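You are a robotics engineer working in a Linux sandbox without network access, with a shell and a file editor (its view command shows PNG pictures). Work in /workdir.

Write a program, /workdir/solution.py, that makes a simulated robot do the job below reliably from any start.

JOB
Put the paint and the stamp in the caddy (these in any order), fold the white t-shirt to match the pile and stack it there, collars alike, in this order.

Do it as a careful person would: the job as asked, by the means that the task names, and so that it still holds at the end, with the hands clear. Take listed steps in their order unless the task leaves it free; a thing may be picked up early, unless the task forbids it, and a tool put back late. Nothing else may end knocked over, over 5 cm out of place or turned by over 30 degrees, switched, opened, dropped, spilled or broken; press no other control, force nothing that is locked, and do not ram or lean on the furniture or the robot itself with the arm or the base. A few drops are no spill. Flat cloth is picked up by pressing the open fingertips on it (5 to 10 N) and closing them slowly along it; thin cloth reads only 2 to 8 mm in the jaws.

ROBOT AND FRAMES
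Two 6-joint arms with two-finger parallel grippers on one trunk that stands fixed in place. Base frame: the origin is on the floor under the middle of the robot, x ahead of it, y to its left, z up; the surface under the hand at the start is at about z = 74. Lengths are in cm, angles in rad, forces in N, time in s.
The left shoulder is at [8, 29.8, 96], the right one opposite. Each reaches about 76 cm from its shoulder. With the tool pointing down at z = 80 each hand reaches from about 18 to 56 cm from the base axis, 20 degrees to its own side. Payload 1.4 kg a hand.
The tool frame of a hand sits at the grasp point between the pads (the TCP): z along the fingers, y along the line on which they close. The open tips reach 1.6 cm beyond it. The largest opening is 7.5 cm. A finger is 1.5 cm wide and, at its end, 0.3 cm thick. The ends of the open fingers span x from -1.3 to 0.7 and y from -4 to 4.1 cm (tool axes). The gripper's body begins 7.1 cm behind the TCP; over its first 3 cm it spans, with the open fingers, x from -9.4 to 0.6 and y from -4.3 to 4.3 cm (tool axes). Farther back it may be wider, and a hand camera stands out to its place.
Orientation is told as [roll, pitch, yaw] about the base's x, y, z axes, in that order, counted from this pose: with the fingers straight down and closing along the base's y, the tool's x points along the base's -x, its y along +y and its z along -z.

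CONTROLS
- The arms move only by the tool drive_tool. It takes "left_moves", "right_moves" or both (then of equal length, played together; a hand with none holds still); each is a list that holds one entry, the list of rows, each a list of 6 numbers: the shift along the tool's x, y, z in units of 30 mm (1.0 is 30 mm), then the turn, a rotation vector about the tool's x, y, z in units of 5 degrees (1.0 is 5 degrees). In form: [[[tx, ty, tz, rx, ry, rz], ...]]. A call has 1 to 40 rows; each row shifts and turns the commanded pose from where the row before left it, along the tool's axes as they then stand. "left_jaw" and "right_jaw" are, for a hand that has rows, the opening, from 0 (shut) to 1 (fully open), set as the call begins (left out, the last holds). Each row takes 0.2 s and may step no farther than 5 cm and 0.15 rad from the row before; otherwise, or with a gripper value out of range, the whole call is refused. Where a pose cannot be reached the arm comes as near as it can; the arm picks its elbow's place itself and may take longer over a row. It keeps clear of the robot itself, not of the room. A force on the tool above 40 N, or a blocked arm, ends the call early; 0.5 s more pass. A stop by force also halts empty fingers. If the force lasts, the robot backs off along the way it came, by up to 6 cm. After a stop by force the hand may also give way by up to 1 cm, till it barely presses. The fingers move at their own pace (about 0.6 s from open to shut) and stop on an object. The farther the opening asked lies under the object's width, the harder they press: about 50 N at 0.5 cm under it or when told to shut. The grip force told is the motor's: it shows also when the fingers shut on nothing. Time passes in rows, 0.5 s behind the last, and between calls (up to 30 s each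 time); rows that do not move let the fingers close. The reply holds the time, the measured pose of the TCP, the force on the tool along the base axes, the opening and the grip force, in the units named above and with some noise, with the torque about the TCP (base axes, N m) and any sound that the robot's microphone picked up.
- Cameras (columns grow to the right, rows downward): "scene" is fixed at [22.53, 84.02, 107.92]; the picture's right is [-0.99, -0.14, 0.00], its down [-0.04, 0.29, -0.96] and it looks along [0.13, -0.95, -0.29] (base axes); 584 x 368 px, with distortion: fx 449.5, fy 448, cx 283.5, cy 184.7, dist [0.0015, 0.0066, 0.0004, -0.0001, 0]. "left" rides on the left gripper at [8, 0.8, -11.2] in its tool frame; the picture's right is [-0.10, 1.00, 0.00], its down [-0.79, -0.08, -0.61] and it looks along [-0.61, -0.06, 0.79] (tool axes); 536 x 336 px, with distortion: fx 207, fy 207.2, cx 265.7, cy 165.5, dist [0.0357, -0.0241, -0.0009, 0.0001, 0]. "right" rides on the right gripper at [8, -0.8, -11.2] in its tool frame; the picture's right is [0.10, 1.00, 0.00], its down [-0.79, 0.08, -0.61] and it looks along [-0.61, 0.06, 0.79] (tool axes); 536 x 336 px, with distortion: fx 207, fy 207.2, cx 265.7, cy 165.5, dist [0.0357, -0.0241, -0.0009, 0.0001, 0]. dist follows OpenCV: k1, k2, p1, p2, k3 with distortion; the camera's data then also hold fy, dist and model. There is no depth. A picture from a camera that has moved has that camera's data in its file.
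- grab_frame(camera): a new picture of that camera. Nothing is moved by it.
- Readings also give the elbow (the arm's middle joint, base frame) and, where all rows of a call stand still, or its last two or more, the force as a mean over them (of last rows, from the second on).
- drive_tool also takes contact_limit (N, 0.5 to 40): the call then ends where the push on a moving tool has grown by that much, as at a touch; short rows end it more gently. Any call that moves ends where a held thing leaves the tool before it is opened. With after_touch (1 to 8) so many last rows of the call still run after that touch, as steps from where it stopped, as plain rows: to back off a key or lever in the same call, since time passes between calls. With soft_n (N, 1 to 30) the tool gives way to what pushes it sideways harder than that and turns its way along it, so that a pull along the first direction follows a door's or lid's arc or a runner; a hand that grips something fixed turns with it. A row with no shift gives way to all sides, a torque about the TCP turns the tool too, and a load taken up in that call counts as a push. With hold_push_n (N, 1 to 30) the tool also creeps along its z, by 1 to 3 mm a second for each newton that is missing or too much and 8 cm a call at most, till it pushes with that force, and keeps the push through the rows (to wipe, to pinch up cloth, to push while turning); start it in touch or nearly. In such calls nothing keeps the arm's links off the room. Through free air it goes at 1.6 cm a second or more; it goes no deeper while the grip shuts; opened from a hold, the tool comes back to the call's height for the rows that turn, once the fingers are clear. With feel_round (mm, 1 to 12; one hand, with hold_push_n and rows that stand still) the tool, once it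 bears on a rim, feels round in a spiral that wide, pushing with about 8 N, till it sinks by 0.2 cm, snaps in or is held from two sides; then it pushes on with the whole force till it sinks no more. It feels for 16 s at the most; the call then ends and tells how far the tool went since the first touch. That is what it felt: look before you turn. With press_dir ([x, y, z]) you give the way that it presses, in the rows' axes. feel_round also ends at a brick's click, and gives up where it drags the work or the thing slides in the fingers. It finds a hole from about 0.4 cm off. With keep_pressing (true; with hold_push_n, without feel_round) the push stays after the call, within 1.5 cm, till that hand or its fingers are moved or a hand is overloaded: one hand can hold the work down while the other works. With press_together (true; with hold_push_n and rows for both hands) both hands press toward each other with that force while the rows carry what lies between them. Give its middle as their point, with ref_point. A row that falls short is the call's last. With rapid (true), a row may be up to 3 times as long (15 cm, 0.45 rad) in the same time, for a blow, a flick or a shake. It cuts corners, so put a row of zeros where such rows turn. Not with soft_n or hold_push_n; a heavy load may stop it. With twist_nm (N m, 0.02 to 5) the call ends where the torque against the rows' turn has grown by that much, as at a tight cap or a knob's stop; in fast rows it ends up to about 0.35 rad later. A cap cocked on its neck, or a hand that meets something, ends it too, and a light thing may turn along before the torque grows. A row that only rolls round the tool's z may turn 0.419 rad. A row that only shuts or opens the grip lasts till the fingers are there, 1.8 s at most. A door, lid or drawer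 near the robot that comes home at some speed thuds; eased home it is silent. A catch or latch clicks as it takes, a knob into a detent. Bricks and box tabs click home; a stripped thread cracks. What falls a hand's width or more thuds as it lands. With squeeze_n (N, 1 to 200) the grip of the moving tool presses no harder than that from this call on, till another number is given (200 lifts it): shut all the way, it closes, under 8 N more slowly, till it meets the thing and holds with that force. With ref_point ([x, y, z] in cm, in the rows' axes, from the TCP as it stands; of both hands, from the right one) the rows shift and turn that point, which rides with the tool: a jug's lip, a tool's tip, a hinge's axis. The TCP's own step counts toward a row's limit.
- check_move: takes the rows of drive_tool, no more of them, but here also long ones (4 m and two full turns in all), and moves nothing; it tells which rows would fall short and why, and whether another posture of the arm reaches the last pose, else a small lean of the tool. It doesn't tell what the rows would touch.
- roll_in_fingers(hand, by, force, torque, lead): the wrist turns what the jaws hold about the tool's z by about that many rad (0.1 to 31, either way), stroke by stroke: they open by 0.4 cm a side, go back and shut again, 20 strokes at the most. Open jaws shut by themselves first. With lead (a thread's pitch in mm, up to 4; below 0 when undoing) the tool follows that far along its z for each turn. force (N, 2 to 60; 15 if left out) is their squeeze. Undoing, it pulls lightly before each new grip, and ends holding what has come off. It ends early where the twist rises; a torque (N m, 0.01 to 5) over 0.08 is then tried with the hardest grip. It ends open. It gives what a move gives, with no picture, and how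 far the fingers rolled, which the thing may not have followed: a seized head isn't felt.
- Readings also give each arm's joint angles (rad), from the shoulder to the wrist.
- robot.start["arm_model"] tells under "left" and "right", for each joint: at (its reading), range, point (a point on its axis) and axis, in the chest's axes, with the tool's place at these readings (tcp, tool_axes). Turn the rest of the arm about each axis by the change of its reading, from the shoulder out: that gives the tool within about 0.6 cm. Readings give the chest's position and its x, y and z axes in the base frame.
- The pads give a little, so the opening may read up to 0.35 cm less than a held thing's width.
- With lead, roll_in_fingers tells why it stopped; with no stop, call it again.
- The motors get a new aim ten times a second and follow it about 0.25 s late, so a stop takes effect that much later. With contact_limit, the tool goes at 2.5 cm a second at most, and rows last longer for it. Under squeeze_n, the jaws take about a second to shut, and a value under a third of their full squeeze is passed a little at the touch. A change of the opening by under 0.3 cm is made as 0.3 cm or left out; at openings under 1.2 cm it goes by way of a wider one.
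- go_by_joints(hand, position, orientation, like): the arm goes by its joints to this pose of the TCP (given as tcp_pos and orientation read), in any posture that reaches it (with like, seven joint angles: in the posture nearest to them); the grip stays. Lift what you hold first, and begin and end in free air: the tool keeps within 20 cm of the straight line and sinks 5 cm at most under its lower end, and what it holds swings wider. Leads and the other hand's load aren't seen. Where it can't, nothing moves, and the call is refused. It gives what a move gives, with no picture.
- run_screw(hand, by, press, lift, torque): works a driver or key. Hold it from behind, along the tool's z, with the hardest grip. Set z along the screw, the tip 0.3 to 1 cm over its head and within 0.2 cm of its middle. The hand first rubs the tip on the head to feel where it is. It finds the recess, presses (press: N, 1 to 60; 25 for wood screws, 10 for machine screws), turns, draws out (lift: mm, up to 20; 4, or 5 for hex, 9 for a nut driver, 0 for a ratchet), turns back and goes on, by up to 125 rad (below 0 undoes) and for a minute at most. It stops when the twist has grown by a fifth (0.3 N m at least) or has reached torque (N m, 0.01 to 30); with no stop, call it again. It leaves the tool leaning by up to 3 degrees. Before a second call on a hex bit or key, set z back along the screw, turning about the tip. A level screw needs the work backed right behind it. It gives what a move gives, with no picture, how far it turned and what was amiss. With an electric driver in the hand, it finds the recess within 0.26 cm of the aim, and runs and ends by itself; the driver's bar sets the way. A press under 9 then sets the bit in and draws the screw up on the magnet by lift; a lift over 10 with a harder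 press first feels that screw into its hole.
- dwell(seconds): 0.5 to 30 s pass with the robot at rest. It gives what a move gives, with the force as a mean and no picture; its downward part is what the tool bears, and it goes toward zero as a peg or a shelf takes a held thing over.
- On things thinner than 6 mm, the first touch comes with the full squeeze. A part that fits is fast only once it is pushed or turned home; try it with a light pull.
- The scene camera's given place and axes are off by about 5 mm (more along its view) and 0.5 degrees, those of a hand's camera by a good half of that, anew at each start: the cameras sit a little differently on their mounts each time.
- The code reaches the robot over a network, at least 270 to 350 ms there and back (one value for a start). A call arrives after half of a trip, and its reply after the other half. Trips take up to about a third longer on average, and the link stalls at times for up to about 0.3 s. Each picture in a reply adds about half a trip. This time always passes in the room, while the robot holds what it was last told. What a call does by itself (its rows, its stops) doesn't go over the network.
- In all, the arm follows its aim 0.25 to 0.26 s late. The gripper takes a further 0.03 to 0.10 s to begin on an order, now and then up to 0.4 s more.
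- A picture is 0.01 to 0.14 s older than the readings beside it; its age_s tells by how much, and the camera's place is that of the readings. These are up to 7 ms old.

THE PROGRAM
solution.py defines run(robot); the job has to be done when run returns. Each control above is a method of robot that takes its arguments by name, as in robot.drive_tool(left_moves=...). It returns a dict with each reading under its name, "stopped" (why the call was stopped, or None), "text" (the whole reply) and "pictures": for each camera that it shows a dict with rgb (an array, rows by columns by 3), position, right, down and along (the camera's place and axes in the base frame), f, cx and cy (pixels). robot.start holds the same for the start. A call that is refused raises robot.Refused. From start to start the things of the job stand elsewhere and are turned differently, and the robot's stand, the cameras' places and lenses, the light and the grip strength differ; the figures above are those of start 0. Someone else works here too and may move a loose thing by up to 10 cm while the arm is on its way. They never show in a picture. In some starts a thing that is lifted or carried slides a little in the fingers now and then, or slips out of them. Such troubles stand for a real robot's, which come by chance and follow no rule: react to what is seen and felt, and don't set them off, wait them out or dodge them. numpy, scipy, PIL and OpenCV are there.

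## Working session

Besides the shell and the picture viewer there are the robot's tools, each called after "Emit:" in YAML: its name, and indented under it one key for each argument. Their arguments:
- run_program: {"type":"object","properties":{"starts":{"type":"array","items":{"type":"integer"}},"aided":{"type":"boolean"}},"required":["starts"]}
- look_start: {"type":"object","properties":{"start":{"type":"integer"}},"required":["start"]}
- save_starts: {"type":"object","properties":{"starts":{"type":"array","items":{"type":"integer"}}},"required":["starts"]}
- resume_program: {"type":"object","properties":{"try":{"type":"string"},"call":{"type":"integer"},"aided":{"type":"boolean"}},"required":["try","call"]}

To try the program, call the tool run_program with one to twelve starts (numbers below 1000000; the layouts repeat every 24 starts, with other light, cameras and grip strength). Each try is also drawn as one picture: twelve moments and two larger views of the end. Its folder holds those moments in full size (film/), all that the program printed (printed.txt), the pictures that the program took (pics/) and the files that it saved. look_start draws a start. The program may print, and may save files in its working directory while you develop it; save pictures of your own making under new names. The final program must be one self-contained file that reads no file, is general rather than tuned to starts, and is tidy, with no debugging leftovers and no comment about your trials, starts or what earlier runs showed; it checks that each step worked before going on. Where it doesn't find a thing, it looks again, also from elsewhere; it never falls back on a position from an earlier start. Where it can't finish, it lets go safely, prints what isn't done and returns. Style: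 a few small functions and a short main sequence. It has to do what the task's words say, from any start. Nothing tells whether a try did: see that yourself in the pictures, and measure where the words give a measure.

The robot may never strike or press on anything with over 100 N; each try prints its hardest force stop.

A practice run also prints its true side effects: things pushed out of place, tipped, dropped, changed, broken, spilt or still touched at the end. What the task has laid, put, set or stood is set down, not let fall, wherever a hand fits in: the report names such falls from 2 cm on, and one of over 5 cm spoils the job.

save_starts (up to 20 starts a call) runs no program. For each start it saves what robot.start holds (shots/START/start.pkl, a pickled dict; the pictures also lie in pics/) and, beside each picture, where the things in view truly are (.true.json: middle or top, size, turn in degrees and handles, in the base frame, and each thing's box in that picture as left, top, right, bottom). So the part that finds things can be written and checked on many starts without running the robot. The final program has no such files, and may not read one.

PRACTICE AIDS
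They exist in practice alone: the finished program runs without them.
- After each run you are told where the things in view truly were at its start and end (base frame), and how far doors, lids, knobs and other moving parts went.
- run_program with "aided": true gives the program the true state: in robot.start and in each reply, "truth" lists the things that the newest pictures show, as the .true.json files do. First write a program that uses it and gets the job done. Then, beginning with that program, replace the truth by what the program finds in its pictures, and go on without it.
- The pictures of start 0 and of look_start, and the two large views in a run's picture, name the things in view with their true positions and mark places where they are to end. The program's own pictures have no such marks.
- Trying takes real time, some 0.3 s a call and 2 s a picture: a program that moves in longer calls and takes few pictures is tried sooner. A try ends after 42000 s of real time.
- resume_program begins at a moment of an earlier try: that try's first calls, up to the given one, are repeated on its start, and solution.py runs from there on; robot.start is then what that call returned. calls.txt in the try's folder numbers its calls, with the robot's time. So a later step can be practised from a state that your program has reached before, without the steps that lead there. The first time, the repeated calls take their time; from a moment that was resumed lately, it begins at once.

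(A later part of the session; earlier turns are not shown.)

View /workdir/dev/v.png

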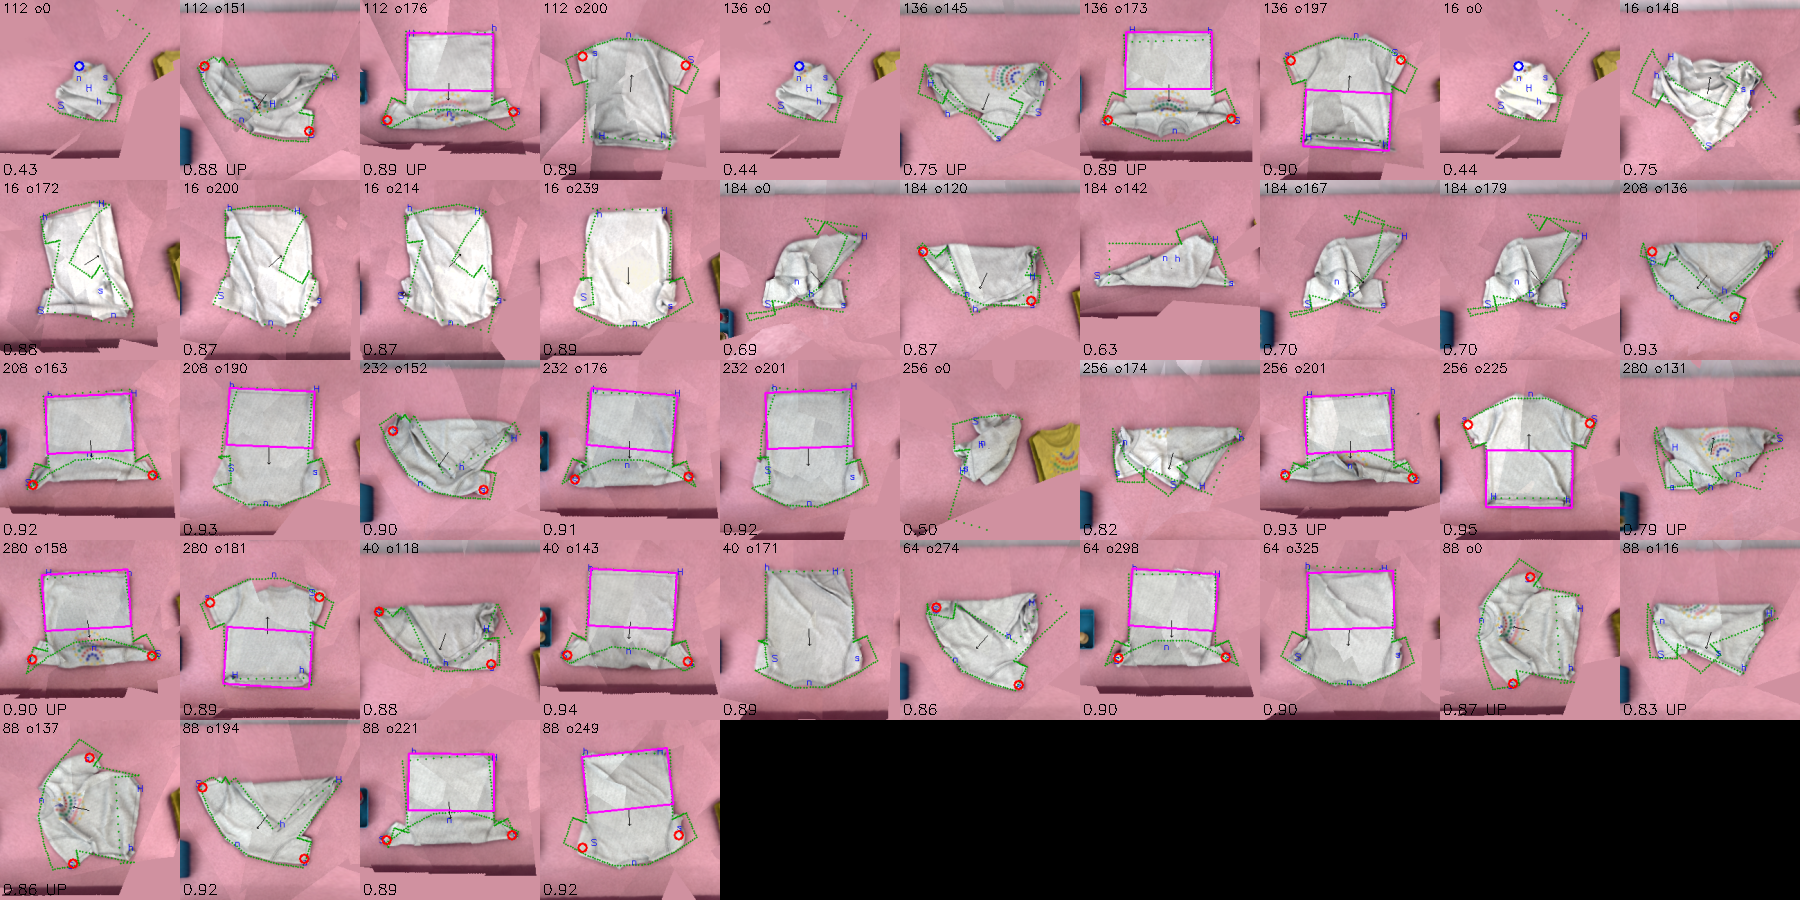

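```bash
cd /workdir/dev; ls; wc -l p?_*.py; cat build.sh; cat p1_geom.py p2_vision.py
```

```text
M0.pkl
M1.pkl
M17.pkl
M18.pkl
M19.pkl
M4.pkl
P0.pkl
P1.pkl
P17.pkl
P19.pkl
P4.pkl
__pycache__
ba.py
ba2.py
ba3.py
ba4.py
ba5.py
build.sh
caps.pkl
col.py
coll.pkl
coll2.pkl
core.py
crop.py
devtools.py
dry.py
e1.py
e10.py
e11.py
e12.py
e2.py
e3.py
e4.py
e5.py
e6.py
e7.py
e8.py
e9.py
each.py
err.py
lay.py
layouts.pkl
lib.py
m0.png
m1.png
m2.png
m3.png
m4.png
m5.png
mm.py
mont.py
old
p1_geom.py
p2_vision.py
p3_rig.py
p4_survey.py
p5_things.py
p6_stow.py
p7_cloth.py
p8_shirt.py
p9_plan.py
plank.py
q_shape.py
queue.json
rows.py
seq.sh
sheet.py
states.pkl
t1.py
t10.py
t11.py
t12.py
t13.py
t14.py
t2.py
t3.py
t4.py
t5.py
t6.py
t7.py
t8.py
t9.py
tex.py
top.png
top.py
true_poses.pkl
v.png
v1.png
v2.png
x0_begin.py
x1_util.py
x2_fold.py
  140 p1_geom.py
  250 p2_vision.py
  242 p3_rig.py
   28 p4_survey.py
  149 p5_things.py
  138 p6_stow.py
  128 p7_cloth.py
  134 p8_shirt.py
   43 p9_plan.py
 1252 total
#!/bin/bash
cd /workdir/dev; cat p?_*.py devtools.py x0_begin.py x1_util.py x2_fold.py > core.py; cat core.py ${1:-/dev/null} > ../solution.py; python3 -m py_compile ../solution.py
"""Put the paint and the stamp in the caddy, then fold the white t-shirt and stack it on the pile.

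Lengths are in cm.  "World" poses lie in a frame that is calibrated on the grain of the table;
"read" poses are those that the robot reports and is steered by.
"""
from contextlib import contextmanager
from itertools import permutations, product

import cv2
import numpy as np
from scipy import ndimage
from scipy.optimize import least_squares, minimize
from scipy.spatial import cKDTree
from scipy.spatial.distance import cdist
from scipy.spatial.transform import Rotation

HANDS = ("left", "right")
TABLE = 74.0
UP = np.array([0.0, 0.0, 1.0])


class Failed(Exception):
    """A step that could not be done."""


class Missed(Exception):
    """A go at something that went wrong and may be repeated."""


# ---------------------------------------------------------------- geometry and the arms

BASE = {"left": np.array([6.0, 30.0, 96.0]), "right": np.array([6.0, -30.0, 96.0])}
UPPER, FORE, WRIST, KINK = 26.4, 25.22, 7.39, 0.2403
TOOL = np.array([4.39, 0.0, 16.65])
DOWN = np.diag([-1.0, 1.0, -1.0])
TIP = 1.6


def other(hand):
    return HANDS[hand == "left"]


def unit(v):
    return np.asarray(v, float) / (np.linalg.norm(v) + 1e-12)


def way(angle):
    return np.array([np.cos(angle), np.sin(angle)])


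def heading(v):
    return float(np.arctan2(v[1], v[0]))


def perp(v):
    return np.array([-v[1], v[0]])


def wrap(angle):
    return (angle + np.pi) % (2 * np.pi) - np.pi


def at(xy, height):
    return np.array([xy[0], xy[1], TABLE + height])


def turn(vector):
    return cv2.Rodrigues(np.asarray(vector, float))[0]


class Site:
    """A frame on the table, or an array of them."""

    def __init__(self, origin, angle):
        self.origin, self.angle = np.asarray(origin, float), angle
        self.ahead = np.stack([np.cos(angle), np.sin(angle)], -1)
        self.aside = self.ahead[..., ::-1] * [-1, 1]

    def __call__(self, ahead, aside):
        return self.origin + ahead * self.ahead + aside * self.aside

    def local(self, xy):
        return np.stack([(xy - self.origin) @ self.ahead, (xy - self.origin) @ self.aside], -1)

    def ends(self, ahead, half):
        """Places for both hands on a line across it: the left one `half` to the side, the right one opposite."""
        return {"left": self(ahead, half), "right": self(ahead, -half)}


def azimuth(hand, p):
    p = np.asarray(p)
    return np.arctan2(p[..., 1] - BASE[hand][1], p[..., 0] - BASE[hand][0])


def attitude(yaw, tilt=0.0, toward=None):
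    """Tool axes: fingers down and turned by yaw, their tips swung by tilt toward a heading."""
    axis = -perp(way(yaw if toward is None else toward))
    return turn(np.r_[axis, 0] * tilt) @ turn(UP * yaw) @ DOWN


def joints(hand, p, R):
    """The joint angles of a pose, and how far inside their ranges they lie."""
    w = p - R @ TOOL - BASE[hand]
    swing = heading(w)
    M = turn(-UP * swing) @ R
    side, pitch = np.arcsin(np.clip(M[1, 2], -1, 1)), np.arctan2(M[0, 2], -M[2, 2])
    r, h = np.hypot(w[0], w[1]) - 2 - WRIST * np.sin(pitch), w[2] + WRIST * np.cos(pitch)
    span = np.hypot(r, h)
    bend = np.arccos(np.clip((span ** 2 - UPPER ** 2 - FORE ** 2) / (2 * UPPER * FORE), -1, 1))
    lift = np.arctan2(r, h) - np.arctan2(FORE * np.sin(bend), UPPER + FORE * np.cos(bend))
    nod = np.pi - pitch - lift - bend - KINK
    roll = heading(np.array([-np.cos(pitch), 0, -np.sin(pitch)]) @ M)
    room = min((UPPER + FORE - span) / 12, lift + 1.536, 2.059 - lift, 2.6 - bend,
               1.536 - abs(nod), 1.536 - abs(side), 2.059 - abs(roll))
    return np.array([swing, lift, bend, nod, side, roll]), room


def chain(hand, q):
    """Shoulder, elbow, wrist, hand and TCP of an arm, and the tool's axes."""
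    swing, lift, bend, nod, side, roll = q
    pitch = np.pi - nod - lift - bend - KINK
    steps = [(2, np.pi / 2), (UPPER, lift), (FORE, lift + bend), (WRIST, np.pi - pitch)]
    Z = turn(UP * swing)
    points = BASE[hand] + np.cumsum([[n * np.sin(a), 0, n * np.cos(a)] for n, a in steps], 0) @ Z.T
    R = Z @ turn([0, -pitch, 0]) @ turn([side, 0, 0]) @ turn([0, 0, roll]) @ DOWN
    return np.vstack([points, points[-1] + R @ TOOL]), R


# Expected sizes of an arm's errors: joint offsets, sag, shift of its base, camera mount.
ERROR_SIZE = np.array([.015, .01, .01, .06, .06, .06] + [.015, .015, .015, .01] + [2.5, 2.5, 1.]
                      + [.005] * 3 + [.25] * 3)


def corrected(hand, pose, error, q=None):
    """Where a read pose truly lies, given the arm's errors."""
    q = joints(hand, *pose)[0] if q is None else q
    fore, pitch = np.sin(q[1] + q[2]), np.sin(q[1] + q[2] + q[3] + KINK)
    sag = error[6:10] * [np.sin(q[1]) + 0.6 * fore, fore, pitch, np.sin(q[5])]
    (read, read_axes), (true, true_axes) = chain(hand, q), chain(hand, q + error[:6] + np.r_[0, sag, 0])
    return pose[0] + true[-1] - read[-1] + error[10:13], true_axes @ read_axes.T @ pose[1]


# ---------------------------------------------------------------- pictures

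class View:
    """A picture of a hand camera, with the readings of both arms when it was taken."""

    def __init__(self, rig, hand, picture):
        self.rig, self.hand, self.lens = rig, hand, picture
        self.read = {h: rig.read(h) for h in HANDS}
        self.opening = rig.opening(hand)
        axes = np.column_stack([picture[k] for k in ("right", "down", "along")])
        p, R = self.read[hand]
        self.mount = R.T @ (picture["position"] - p), R.T @ axes
        self.q = joints(hand, p, R)[0]
        rgb = np.asarray(picture["rgb"], np.float32) + 4
        self.shade = np.log(rgb.mean(2))
        self.rgb = cv2.GaussianBlur(rgb, (0, 0), 0.8)
        self.clear = self.unhidden()
        self.known_hues = None

    def camera(self, error=None):
        error = self.rig.error[self.hand] if error is None else error
        p, R = corrected(self.hand, self.read[self.hand], error, self.q)
        return p + R @ (self.mount[0] + error[16:]), R @ turn(error[13:16]) @ self.mount[1]

    def pixels(self, points, camera=None, kind=np.float32):
        """Columns and rows at which points appear; far outside the picture if they don't."""
        p, R = camera or self.camera()
        c = (points - p) @ R
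        x, y = (c[..., i] / np.maximum(c[..., 2], 1e-3) for i in (0, 1))
        k1, k2, p1, p2, k3 = self.lens["dist"]
        r2 = np.minimum(x * x + y * y, 3.0)
        bulge = 1 + r2 * (k1 + r2 * (k2 + r2 * k3))
        u = self.lens["f"] * (x * bulge + 2 * p1 * x * y + p2 * (r2 + 2 * x * x)) + self.lens["cx"]
        v = self.lens["fy"] * (y * bulge + 2 * p2 * x * y + p1 * (r2 + 2 * y * y)) + self.lens["cy"]
        return [np.clip(np.where(c[..., 2] > 0.5, w, -999), -999, 1999).astype(kind) for w in (u, v)]

    def unhidden(self):
        """The pixels that show neither this hand's gripper, nor either arm, nor their shelf."""
        clear = np.ones(self.shade.shape, np.uint8)
        half = self.opening / 2
        solids = [[(x, s * (half + y), z) for x, y, z in
                   [(1, -.3, 2), (-1.6, -.3, 2), (1, .7, 2), (-1.6, .7, 2), (1.2, -.3, -7.5), (1.2, 3.6, -6.4),
                    (-9.6, -.3, -6.4), (-9.6, 3.6, -6.4)]] for s in (-1, 1)]
        solids.append([(x, y, z) for x in (1.2, -9.6) for y in (-5.4, 5.4) for z in (-6.6, -14)])
        for solid in solids:
            outline = np.column_stack(self.pixels(np.array(solid), self.mount))
            cv2.fillConvexPoly(clear, cv2.convexHull(outline.astype(np.int32)), 0)
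        camera = self.camera()
        shelf = np.stack(np.meshgrid(np.linspace(-10, 16.3, 14), np.linspace(-44, 44, 45), [79.5, 86]), -1)
        outline = np.column_stack(self.pixels(shelf.reshape(-1, 3), camera))
        outline = outline[(np.abs(outline - [268, 168]) < [480, 400]).all(1)]
        if len(outline) > 2:
            cv2.fillConvexPoly(clear, cv2.convexHull(outline.astype(np.int32)), 0)
        for hand in HANDS:
            links, R = chain(hand, joints(hand, *self.read[hand])[0])
            links = np.vstack([BASE[hand] - 10 * UP, links[:-1], links[-1] - R @ [3, 0, 4]])
            links = links[:3] if hand == self.hand else links
            for ball in np.linspace(links[:-1], links[1:], 8).reshape(-1, 3):
                depth = (ball - camera[0]) @ camera[1][:, 2]
                if depth > 7:
                    u, v = self.pixels(ball, camera)
                    stretch = np.linalg.norm(ball - camera[0]) / depth
                    cv2.circle(clear, (int(u), int(v)), int(6.5 * self.lens["f"] * min(stretch, 2) / depth), 0, -1)
        return cv2.erode(clear, np.ones((7, 7), np.uint8), borderValue=0)

    def hues(self, cast=None):
        """Log red/green, log blue/green and log brightness, all counted from the table's."""
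        if cast is None and self.known_hues is not None:
            return self.known_hues
        red, green, blue = np.log(self.rgb).transpose(2, 0, 1)
        hues = np.dstack([red - green, blue - green, np.log(self.rgb.max(2))])
        hues[..., :2] -= self.rig.cast[self.hand] if cast is None else cast
        table = hues[(np.abs(hues[..., :2]).max(-1) < 0.06) & (hues[..., 2] > 4.3), 2]
        hues[..., 2] -= np.median(table) if len(table) > 2000 else 5.2
        self.known_hues = hues if cast is None else None
        return hues

    def sample(self, image, points, camera=None):
        return cv2.remap(image.astype(np.float32), *self.pixels(points, camera), cv2.INTER_LINEAR)


def bare(hues):
    red, blue, light = np.moveaxis(hues, -1, 0)
    return (red > -0.13) & (red < 0.3) & (abs(blue - 0.33 * red) < 0.075) & (light > -1.2)


def white(hues):
    red, blue, light = np.moveaxis(hues, -1, 0)
    return (red < -0.17) & (red > -0.55) & (abs(blue + 0.09) < 0.12) & (light > -1.1)


def yellow(hues):
    red, blue, light = np.moveaxis(hues, -1, 0)
    return (blue < -0.45) & (red < -0.28 - 0.2 * blue) & (light > -1.6)


def teal(hues):
    red, blue, light = np.moveaxis(hues, -1, 0)
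    return (red < -0.75) & (blue > -0.1) & (light > -1.8)


def scarlet(hues):
    red, blue, light = np.moveaxis(hues, -1, 0)
    return (red > 0.5) & (blue < 0.55) & (light > -0.7)


def wooden(hues):
    red, blue, light = np.moveaxis(hues, -1, 0)
    return (blue < -0.24) & (red > -0.28 - 0.2 * blue) & (red < 0.45) & (light > -1.1)


def colour_cast(views):
    """The table's hue in a camera: the reddest of the commonest hues."""
    hues = np.vstack([v.hues(cast=0.0)[(v.clear > 0) & (v.rgb.max(2) > 66)] for v in views])
    edges = np.arange(-0.8, 1.2, 0.02)
    count = ndimage.gaussian_filter(np.histogram2d(hues[:, 0], hues[:, 1], (edges, edges))[0], 1)
    peaks = np.argwhere((count == ndimage.maximum_filter(count, 7)) & (count > 0.15 * count.max()))
    return edges[peaks[np.argmax(peaks.sum(1))]] + 0.01


class Grid:
    """A raster on the table: rows run along x, columns along y."""

    def __init__(self, low, high, cell):
        self.low, self.cell = np.asarray(low, float), cell
        axes = [np.arange(a, b, cell) for a, b in zip(low, high)]
        self.xy = np.stack(np.meshgrid(*axes, indexing="ij"), -1)

    def points(self, height=0.0):
        return np.dstack([self.xy, np.full(self.xy.shape[:2], TABLE + height)])

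    def place(self, index):
        return self.low + np.asarray(index) * self.cell

    def value(self, image, xy):
        index = np.moveaxis((np.asarray(xy, float) - self.low) / self.cell, -1, 0)
        flat = ndimage.map_coordinates(image.astype(np.float32), index.reshape(2, -1), order=1)
        return flat.reshape(index.shape[1:])

    def disc(self, radius):
        size = 2 * int(round(radius / self.cell)) + 1
        return cv2.getStructuringElement(cv2.MORPH_ELLIPSE, (size, size))

    def opened(self, mask, radius):
        return cv2.morphologyEx(mask.astype(np.uint8), cv2.MORPH_OPEN, self.disc(radius)) > 0

    def closed(self, mask, radius):
        return cv2.morphologyEx(mask.astype(np.uint8), cv2.MORPH_CLOSE, self.disc(radius)) > 0

    def distance(self, mask):
        """Distance to the outline of a mask: negative inside it."""
        return (ndimage.distance_transform_edt(~mask) - ndimage.distance_transform_edt(mask)) * self.cell


def largest(mask):
    labels, count = ndimage.label(mask)
    return labels == 1 + np.argmax(np.bincount(labels.ravel())[1:]) if count else mask


def from_above(views, grid, height):
    """The hues on a level plane, each from the view that shows it best, and how well (0: not at all)."""
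    points = grid.points(height)
    best, hues = np.zeros(points.shape[:2], np.float32), np.zeros(points.shape, np.float32)
    for view in views:
        camera = view.camera()
        ray = points - camera[0]
        worth = (view.sample(view.clear, points, camera) > 0.99) * ray[..., 2] ** 2 / (ray ** 2).sum(-1) ** 1.5
        seen = view.sample(view.hues(), points, camera)
        better = (worth > best) & (seen[..., 2] > -1.8)
        hues[better], best[better] = seen[better], worth[better]
    return hues, best


def printed(grid, hues, cloth):
    """The places well inside a piece of cloth whose hue isn't the cloth's own."""
    inner = grid.distance(cloth) < -1.3
    plain = np.median(hues[inner], 0) if inner.any() else np.zeros(3)
    return grid.xy[inner & (np.linalg.norm((hues - plain)[..., :2], axis=-1) > 0.25) & (hues[..., 2] > -1.1)]


# ---------------------------------------------------------------- calibration on the table's grain

def grain(view, grid):
    """The table's fine grain as a view shows it from above, and where it does."""
    points, camera = grid.points(), view.camera()
    usable = cv2.erode((bare(view.hues()) & (view.clear > 0)).astype(np.uint8), np.ones((5, 5), np.uint8))
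    steep = np.linalg.norm(points - camera[0], axis=-1) < 2.2 * (camera[0][2] - TABLE)
    mask = ((view.sample(usable, points, camera) > 0.99) & steep).astype(np.float32)

    def mean(image, sigma):
        return cv2.GaussianBlur(image * mask, (0, 0), sigma) / (cv2.GaussianBlur(mask, (0, 0), sigma) + 1e-3)

    shade = view.sample(view.shade, points, camera)
    fine = cv2.GaussianBlur((shade - mean(shade, 3)) * mask, (0, 0), 0.7)
    return fine / (np.sqrt(mean(fine ** 2, 6)) + 1e-3) * mask, cv2.blur(mask, (25, 25))


def matches(first, second, search):
    """Raster places of patches of grain in one view, and where they lie in another."""
    (a, a_cover), (b, b_cover), half = first, second, 12
    found = []
    for i, j in np.argwhere((a_cover[::16, ::16] > 0.95) & (b_cover[::16, ::16] > 0.7)) * 16:
        reach = half + search
        if min(i, j, a.shape[0] - 1 - i, a.shape[1] - 1 - j) < reach:
            continue
        fit = cv2.matchTemplate(b[i - reach:i + reach + 1, j - reach:j + reach + 1],
                                a[i - half:i + half + 1, j - half:j + half + 1], cv2.TM_CCORR)
        r, c = np.unravel_index(np.argmax(fit), fit.shape)
        if 0 < min(r, c) and max(r, c) < 2 * search and fit[r, c] > 0.3 * (2 * half + 1) ** 2:
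            peak = [(up - down) / (2 * (2 * fit[r, c] - up - down))
                    for down, up in (fit[[r - 1, r + 1], c], fit[r, [c - 1, c + 1]])]
            found.append([i, j, i + r - search + peak[0], j + c - search + peak[1]])
    found = np.array(found).reshape(-1, 4)
    if len(found) < 9:
        return found[:0]
    agreed = cv2.findHomography(found[:, :2], found[:, 2:], cv2.RANSAC, 1.2)[1].ravel() > 0
    return found[agreed] if agreed.sum() >= 9 else found[:0]


def calibrate(rig, views, search):
    """Fit the errors of both arms so that all views agree on the grain; return what is left over."""
    grid = Grid((-5, -90), (95, 70), 0.25)
    grains, cameras = [grain(v, grid) for v in views], [v.camera() for v in views]
    pairs, rays = [], []
    for i in range(len(views)):
        for j in range(i):
            found = matches(grains[i], grains[j], int(search / grid.cell))
            for match in found[::max(1, len(found) // 12)]:
                pairs.append((i, j))
                rays.append([(at(grid.place(index), 0) - cameras[k][0]) @ cameras[k][1]
                             for k, index in ((i, match[:2]), (j, match[2:]))])
    pairs, rays = np.array(pairs).reshape(-1, 2), np.array(rays)
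    sides = np.array([HANDS.index(v.hand) for v in views])
    if len(pairs) < 100 or np.count_nonzero(sides[pairs[:, 0]] != sides[pairs[:, 1]]) < 20:
        return np.inf

    def misfit(x):
        errors = dict(zip(HANDS, x.reshape(2, -1) * ERROR_SIZE))
        p, R = map(np.array, zip(*[v.camera(errors[v.hand]) for v in views]))
        d = np.einsum("nkij,nkj->nki", R[pairs], rays)
        spots = p[pairs][..., :2] + d[..., :2] * ((TABLE - p[pairs][..., 2]) / d[..., 2])[..., None]
        rest = [corrected(h, (BASE[h] + [35, 0, -12], DOWN), errors[h])[0] - BASE[h] - [35, 0, -12] for h in HANDS]
        return np.r_[(spots[:, 0] - spots[:, 1]).ravel() / 0.5, x, np.ravel(rest) / 0.5]

    x = np.concatenate([rig.error[h] / ERROR_SIZE for h in HANDS])
    fit = least_squares(misfit, x, loss="soft_l1", max_nfev=15)
    rig.error = dict(zip(HANDS, fit.x.reshape(2, -1) * ERROR_SIZE))
    return 0.5 * np.median(np.linalg.norm(fit.fun[:2 * len(pairs)].reshape(-1, 2), axis=1))
```

```bash
cd /workdir/dev; cat p3_rig.py p4_survey.py
```

```text
# ---------------------------------------------------------------- moving

# Balls (x, y, z, radius) that cover the parts of an arm, each in the axes of its part.
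LINKS = [np.linspace([0, 0, 6, 5.2], [0, 0, 28, 5.2], 5),
         np.vstack([np.linspace([-7.5, 0, 2.5, 4.6], [0.8, 0, 24, 4.0], 7)]
                   + [np.linspace([-4.8, y, 1.2, 2.7], [-2.1, y / 4, 11.3, 2.7], 4) for y in (-8, 8)]),
         np.array([(0, -1.1, 1, 4), (0, 1.1, 1, 4), (-6.3, 0, 5, 3.4), (-6.7, 0, 7.8, 3.4)])]
PALM = np.array([(-4.4, 0, z, 3.1) for z in (-19.6, -15.5, -11.5)] + [(8.4, 0, -12, 1.8), (4, 0, -12.5, 1.3)]
                + [(x, y, -6.9, 1.5) for x in (-8.2, -1.6) for y in (-5.1, -1.7, 1.7, 5.1)])
FINGER = np.array([(-0.2, 0.3, 1.2, 0.9), (-1.8, 0.4, -1.2, 1.3), (-4.5, 0.8, -3.3, 1.3), (-7.8, 1.2, -5.2, 1.2),
                   (-0.4, 1.4, -4.6, 1.4)])


def arm_balls(hand, pose, opening):
    """The balls of an arm at a pose: those of its links, of its palm, and last those of its fingers."""
    q = joints(hand, *pose)[0]
    finger = FINGER + [0, opening / 2, 0, 0]
    frames = [turn(UP * q[0]) @ turn([0, angle, 0]) for angle in (q[1], q[1] + q[2], q[1:4].sum() + KINK)] + [pose[1]]
    parts = LINKS + [np.vstack([PALM, finger, finger * [1, -1, 1, 1]])]
    return np.vstack([np.column_stack([origin + balls[:, :3] @ axes.T, balls[:, 3]])
                      for origin, axes, balls in zip([*chain(hand, q)[0][:3], pose[0]], frames, parts)])


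class Rig:
    """The robot, steered by world poses: pairs of a TCP and the tool's axes."""

    def __init__(self, robot):
        self.robot, self.now = robot, robot.start
        self.error = {h: np.zeros(len(ERROR_SIZE)) for h in HANDS}
        self.cast = {h: np.zeros(2) for h in HANDS}
        self.aim = {h: self.read(h) for h in HANDS}
        self.table, self.things, self.obstacles = None, {}, {}
        self.mounts = {h: View(self, h, robot.start["pictures"][h]).mount[0] for h in HANDS}

    def note(self, thing):
        self.things[thing.kind], self.obstacles[thing.kind.name] = thing, thing.posts()
        return thing

    @contextmanager
    def ignoring(self, *names):
        """Leave some obstacles out of account for a while."""
        hidden = {name: self.obstacles.pop(name) for name in names if name in self.obstacles}
        try:
            yield
        finally:
            self.obstacles = hidden | self.obstacles

    def read(self, hand):
        R = Rotation.from_euler("xyz", self.now[hand + "_orientation"]).as_matrix() @ DOWN
        return np.array(self.now[hand + "_tcp_pos"], float), R

    def pose(self, hand):
        return corrected(hand, self.read(hand), self.error[hand])

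    def opening(self, hand):
        return self.now[hand + "_opening"]

    def as_read(self, hand, pose):
        p, R = pose
        for _ in range(3):
            q, Q = corrected(hand, (p, R), self.error[hand])
            p, R = p + pose[0] - q, pose[1] @ Q.T @ R
        return p, R

    def stance(self, hand, pose, opening):
        """The arm's balls at a pose, and its room: above zero where it's clear of its shelf, the table and the things."""
        p, R = corrected(hand, pose, self.error[hand])
        read = 2 * pose[0] - p, pose[1] @ R.T @ pose[1]
        room, balls = joints(hand, *read)[1], arm_balls(hand, read, opening)
        lower = balls[len(LINKS[0]):]
        gaps = np.linalg.norm(np.maximum(np.abs(lower[:, :3]) - [16.6, 43.7, 87], 0), axis=1)
        xy, height = (lower[:, :2] + pose[0][:2] - read[0][:2]), lower[:, 2] + pose[0][2] - read[0][2] - TABLE
        gaps = np.minimum(gaps, np.where((lower[:, :3] - read[0]) @ read[1][:, 2] < -4, height - 0.5, np.inf))
        for posts in self.obstacles.values():
            aside = np.maximum(cdist(xy, posts[:, :2]) - posts[:, 2], 0)
            gaps = np.minimum(gaps, np.hypot(aside, np.maximum(height[:, None] - posts[:, 3], 0)).min(1) - 0.5)
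        return min(room, (gaps - lower[:, 3] - 0.5).min() / 10), balls

    def room(self, hand, pose, opening=4.5):
        return self.stance(hand, pose, opening)[0]

    def look(self, hand):
        """A picture, taken again if the arm had not yet come to rest."""
        for _ in range(3):
            view = View(self, hand, self.robot.grab_frame(camera=hand)["pictures"][hand])
            if np.linalg.norm(view.mount[0] - self.mounts[hand]) < 0.1:
                break
            self.now = self.robot.dwell(seconds=0.5)
        return view

    def drive(self, paths, jaws=None, pressing=False, **options):
        """Play lists of read poses, one row for each; tell whether they ran to their end."""
        count = max(map(len, paths.values()))
        options.update({h + "_jaw": float(np.clip(width / 7.5, 0, 1)) for h, width in (jaws or {}).items()})
        for first in range(0, count, 40):
            for hand, path in paths.items():
                rows = []
                for k in range(first, min(first + 40, count)):
                    (p, R), (q, Q) = self.aim[hand], path[min(k, len(path) - 1)]
                    spin = Rotation.from_matrix(R.T @ Q).as_rotvec(degrees=True)
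                    rows.append(np.r_[R.T @ (q - p) / 3, spin / 5].tolist())
                    self.aim[hand] = q, Q
                options[hand + "_moves"] = [rows]
            self.now = self.robot.drive_tool(**options)
            whole = not self.now["stopped"] and "out of reach" not in self.now["text"]
            for hand in paths:
                if not whole or "hold_push_n" in options:
                    self.aim[hand] = self.read(hand)
                elif not pressing:
                    self.aim[hand] = between(self.aim[hand], self.read(hand), 0.4)
            if not whole:
                return False
        return True

    def move(self, goals, step=3.0, swing=0.12, hold=0, **options):
        """Take hands in step through their lists of world poses, along straight lines."""
        legs = {h: [self.aim[h]] + [self.as_read(h, pose) for pose in poses] for h, poses in goals.items()}
        paths = {h: [] for h in goals}
        for k in range(min(map(len, legs.values())) - 1):
            rows = max(rows_for(leg[k], leg[k + 1], step, swing) for leg in legs.values())
            for hand, leg in legs.items():
                paths[hand] += [between(leg[k], leg[k + 1], (i + 1) / rows) for i in range(rows)]
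        return self.drive({h: path + path[-1:] * hold for h, path in paths.items()}, **options)

    def travel(self, goals, height=13.0, **options):
        """Take empty hands to world poses by their joints, over whatever stands on the table."""
        paths = {}
        for hand, goal in goals.items():
            stops = [self.aim[hand], self.as_read(hand, goal)]
            for end, where in ((stops[0], 1), (stops[-1], -1)):
                if end[0][2] < TABLE + height and np.linalg.norm((stops[0][0] - stops[-1][0])[:2]) > 3:
                    stops.insert(where, raised(hand, end, TABLE + height))
            paths[hand] = sum((by_joints(hand, a, b) for a, b in zip(stops, stops[1:])), [])
        if len(paths) == 2:
            orders = [paths] + [{h: paths[h], other(h): [self.aim[other(h)]] * len(paths[h]) + paths[other(h)]} for h in HANDS]
            paths = min(orders, key=crowding)
        return self.drive(paths, **options)

    def settle(self, goals, within=0.25):
        """Make up for what friction holds the hands back by."""
        for _ in range(2):
            off = {h: [goal] for h, goal in goals.items() if np.linalg.norm(self.pose(h)[0] - goal[0]) > within}
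            if not off:
                return
            self.aim.update({h: self.read(h) for h in off})
            self.move(off)

    def grip(self, jaws, rows=3, **options):
        return self.drive({h: [self.aim[h]] * rows for h in jaws}, jaws, pressing=True, **options)


def gaps_between(left, right):
    """The gap between the two arms, for each set of balls of the left one and each of the right."""
    left, right = np.array(left), np.array(right)
    spans = cdist(left[..., :3].reshape(-1, 3), right[..., :3].reshape(-1, 3)).reshape(left.shape[:2] + right.shape[:2])
    return (spans - left[0, :, 3, None, None] - right[0, :, 3]).min((1, 3))


def apart(poses, opening=7.5):
    return gaps_between(*[[arm_balls(h, poses[h], opening)] for h in HANDS])[0, 0]


def crowding(paths):
    """By how much, summed over the rows of two paths, the arms come nearer to each other than is comfortable."""
    return sum(max(0, 7 - apart({h: path[min(k, len(path) - 1)] for h, path in paths.items()})) ** 2
               for k in range(max(map(len, paths.values()))))


def choose(rig, options, opening):
    """From each hand's list of (cost, pose): the poses that are best together, and the least room they leave."""
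    rooms, costs, balls, poses = [], [], [], []
    for hand in sorted(options):
        found = [(*rig.stance(hand, pose, opening), cost, pose) for cost, pose in options[hand]]
        found = sorted(found, key=lambda o: o[2] - min(o[0], 0.1))[:50]
        for column, values in zip((rooms, balls, costs, poses), zip(*found)):
            column.append(values)
    rooms, costs = list(np.meshgrid(*rooms, indexing="ij")), np.meshgrid(*costs, indexing="ij")
    if len(options) == 2:
        rooms.append((gaps_between(*balls) - 1) / 35)
    worth = np.minimum(rooms, 0.1).sum(0) + 3 * np.minimum(rooms, 0.02).sum(0) - np.sum(costs, 0)
    best = np.unravel_index(np.argmax(worth), worth.shape)
    return {h: found[k] for h, found, k in zip(sorted(options), poses, best)}, np.min(rooms, 0)[best]


def between(a, b, share):
    spin = Rotation.from_matrix(a[1].T @ b[1]).as_rotvec()
    return a[0] + share * (b[0] - a[0]), a[1] @ turn(share * spin)


def rows_for(a, b, step, swing):
    angle = Rotation.from_matrix(a[1].T @ b[1]).magnitude()
    return max(1, int(np.ceil(max(np.linalg.norm(b[0] - a[0]) / step, angle / swing))))


def raised(hand, pose, z):
    """A pose straight above another, leaning outward as far as the arm needs for it."""
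    p = np.array([*pose[0][:2], z])
    axis = np.r_[-perp(way(azimuth(hand, p))), 0]
    poses = [(p, turn(axis * lean) @ pose[1]) for lean in np.arange(0, 0.9, 0.05)]
    return next((pose for pose in poses if joints(hand, *pose)[1] > 0.03), poses[-1])


def by_joints(hand, a, b):
    """Rows from one pose to another along which the joints turn evenly."""
    qa, qb = joints(hand, *a)[0], joints(hand, *b)[0]
    if rows_for(a, b, 20, 0.5) == 1:
        rows = rows_for(a, b, 4, 0.14)
        return [between(a, b, (i + 1) / rows) for i in range(rows)]
    for rows in range(rows_for(a, b, 4.5, 0.14), 200):
        path = [a] + [(p[-1], R) for p, R in (chain(hand, q) for q in np.linspace(qa, qb, rows + 1)[1:-1])] + [b]
        path = [(np.array([*p[:2], max(p[2], min(a[0][2], b[0][2]))]), R) for p, R in path]
        if all(rows_for(s, t, 4.8, 0.145) == 1 for s, t in zip(path, path[1:])):
            return path[1:]
    raise Failed("no way for the arm")


def outlook(hand, swing, radius, height, yaw=0.0, tilt=0.0):
    """A pose given round an arm's base, in degrees that count toward the robot's middle."""
    swing, yaw = np.radians([swing, swing + yaw]) * (1 if hand == "right" else -1)
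    return at(BASE[hand][:2] + radius * way(swing), height), attitude(yaw, np.radians(tilt), swing)


def vantage(rig, hand, xy, distance=32.0, twist=0.0):
    """The pose from which a hand's camera looks most steeply down on a place, or None."""
    bearing = azimuth(hand, xy)
    for tilt in np.arange(-0.3, 1.0, 0.08):
        for share in (1.0, 0.85):
            R = attitude(bearing + twist, tilt, bearing)
            p = at(xy, 0) - R @ (distance * share * np.array([-0.29, 0, 0.96]) + [8, 0, -11.2])
            if p[2] > TABLE + 12.5 and rig.room(hand, (p, R), 7.5) > 0.09:
                return p, R
    return None


def nearer(xy):
    return "left" if xy[1] > 0 else "right"


def parked(hand):
    return outlook(hand, -10 if hand == "left" else -35, 24, 26)


# ---------------------------------------------------------------- the first look round

TOUR = [(-10, 30, 27, 0, 0), (5, 44, 19, -55, 3), (20, 57, 17, 0, 30), (30, 45, 15, 65, 5),
        (35, 30, 27, 0, 0), (52, 50, 15, -30, 12), (55, 36, 25, -65, 0), (45, 33, 16, 20, -15)]
WIDE_TOUR = [(-30, 43, 20, 50, 2), (-45, 30, 27, 0, 0), (-80, 34, 25, 0, 0)]


def tour(rig):
    """Pictures of the whole table, from both hands."""
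    views = []
    rig.travel({h: parked(h) for h in HANDS}, jaws={h: 7.5 for h in HANDS})
    for hand in HANDS:
        for stop in TOUR[::-1] + WIDE_TOUR if hand == "right" else TOUR:
            rig.travel({hand: outlook(hand, *stop)})
            views.append(rig.look(hand))
        rig.travel({hand: parked(hand)})
    return views


def survey(rig):
    """Look the table over and calibrate both arms on these pictures."""
    views = tour(rig)
    rig.cast = {h: colour_cast([v for v in views if v.hand == h]) for h in HANDS}
    for search in (5.5, 2.5):
        left_over = calibrate(rig, views, search)
    return views, left_over
```

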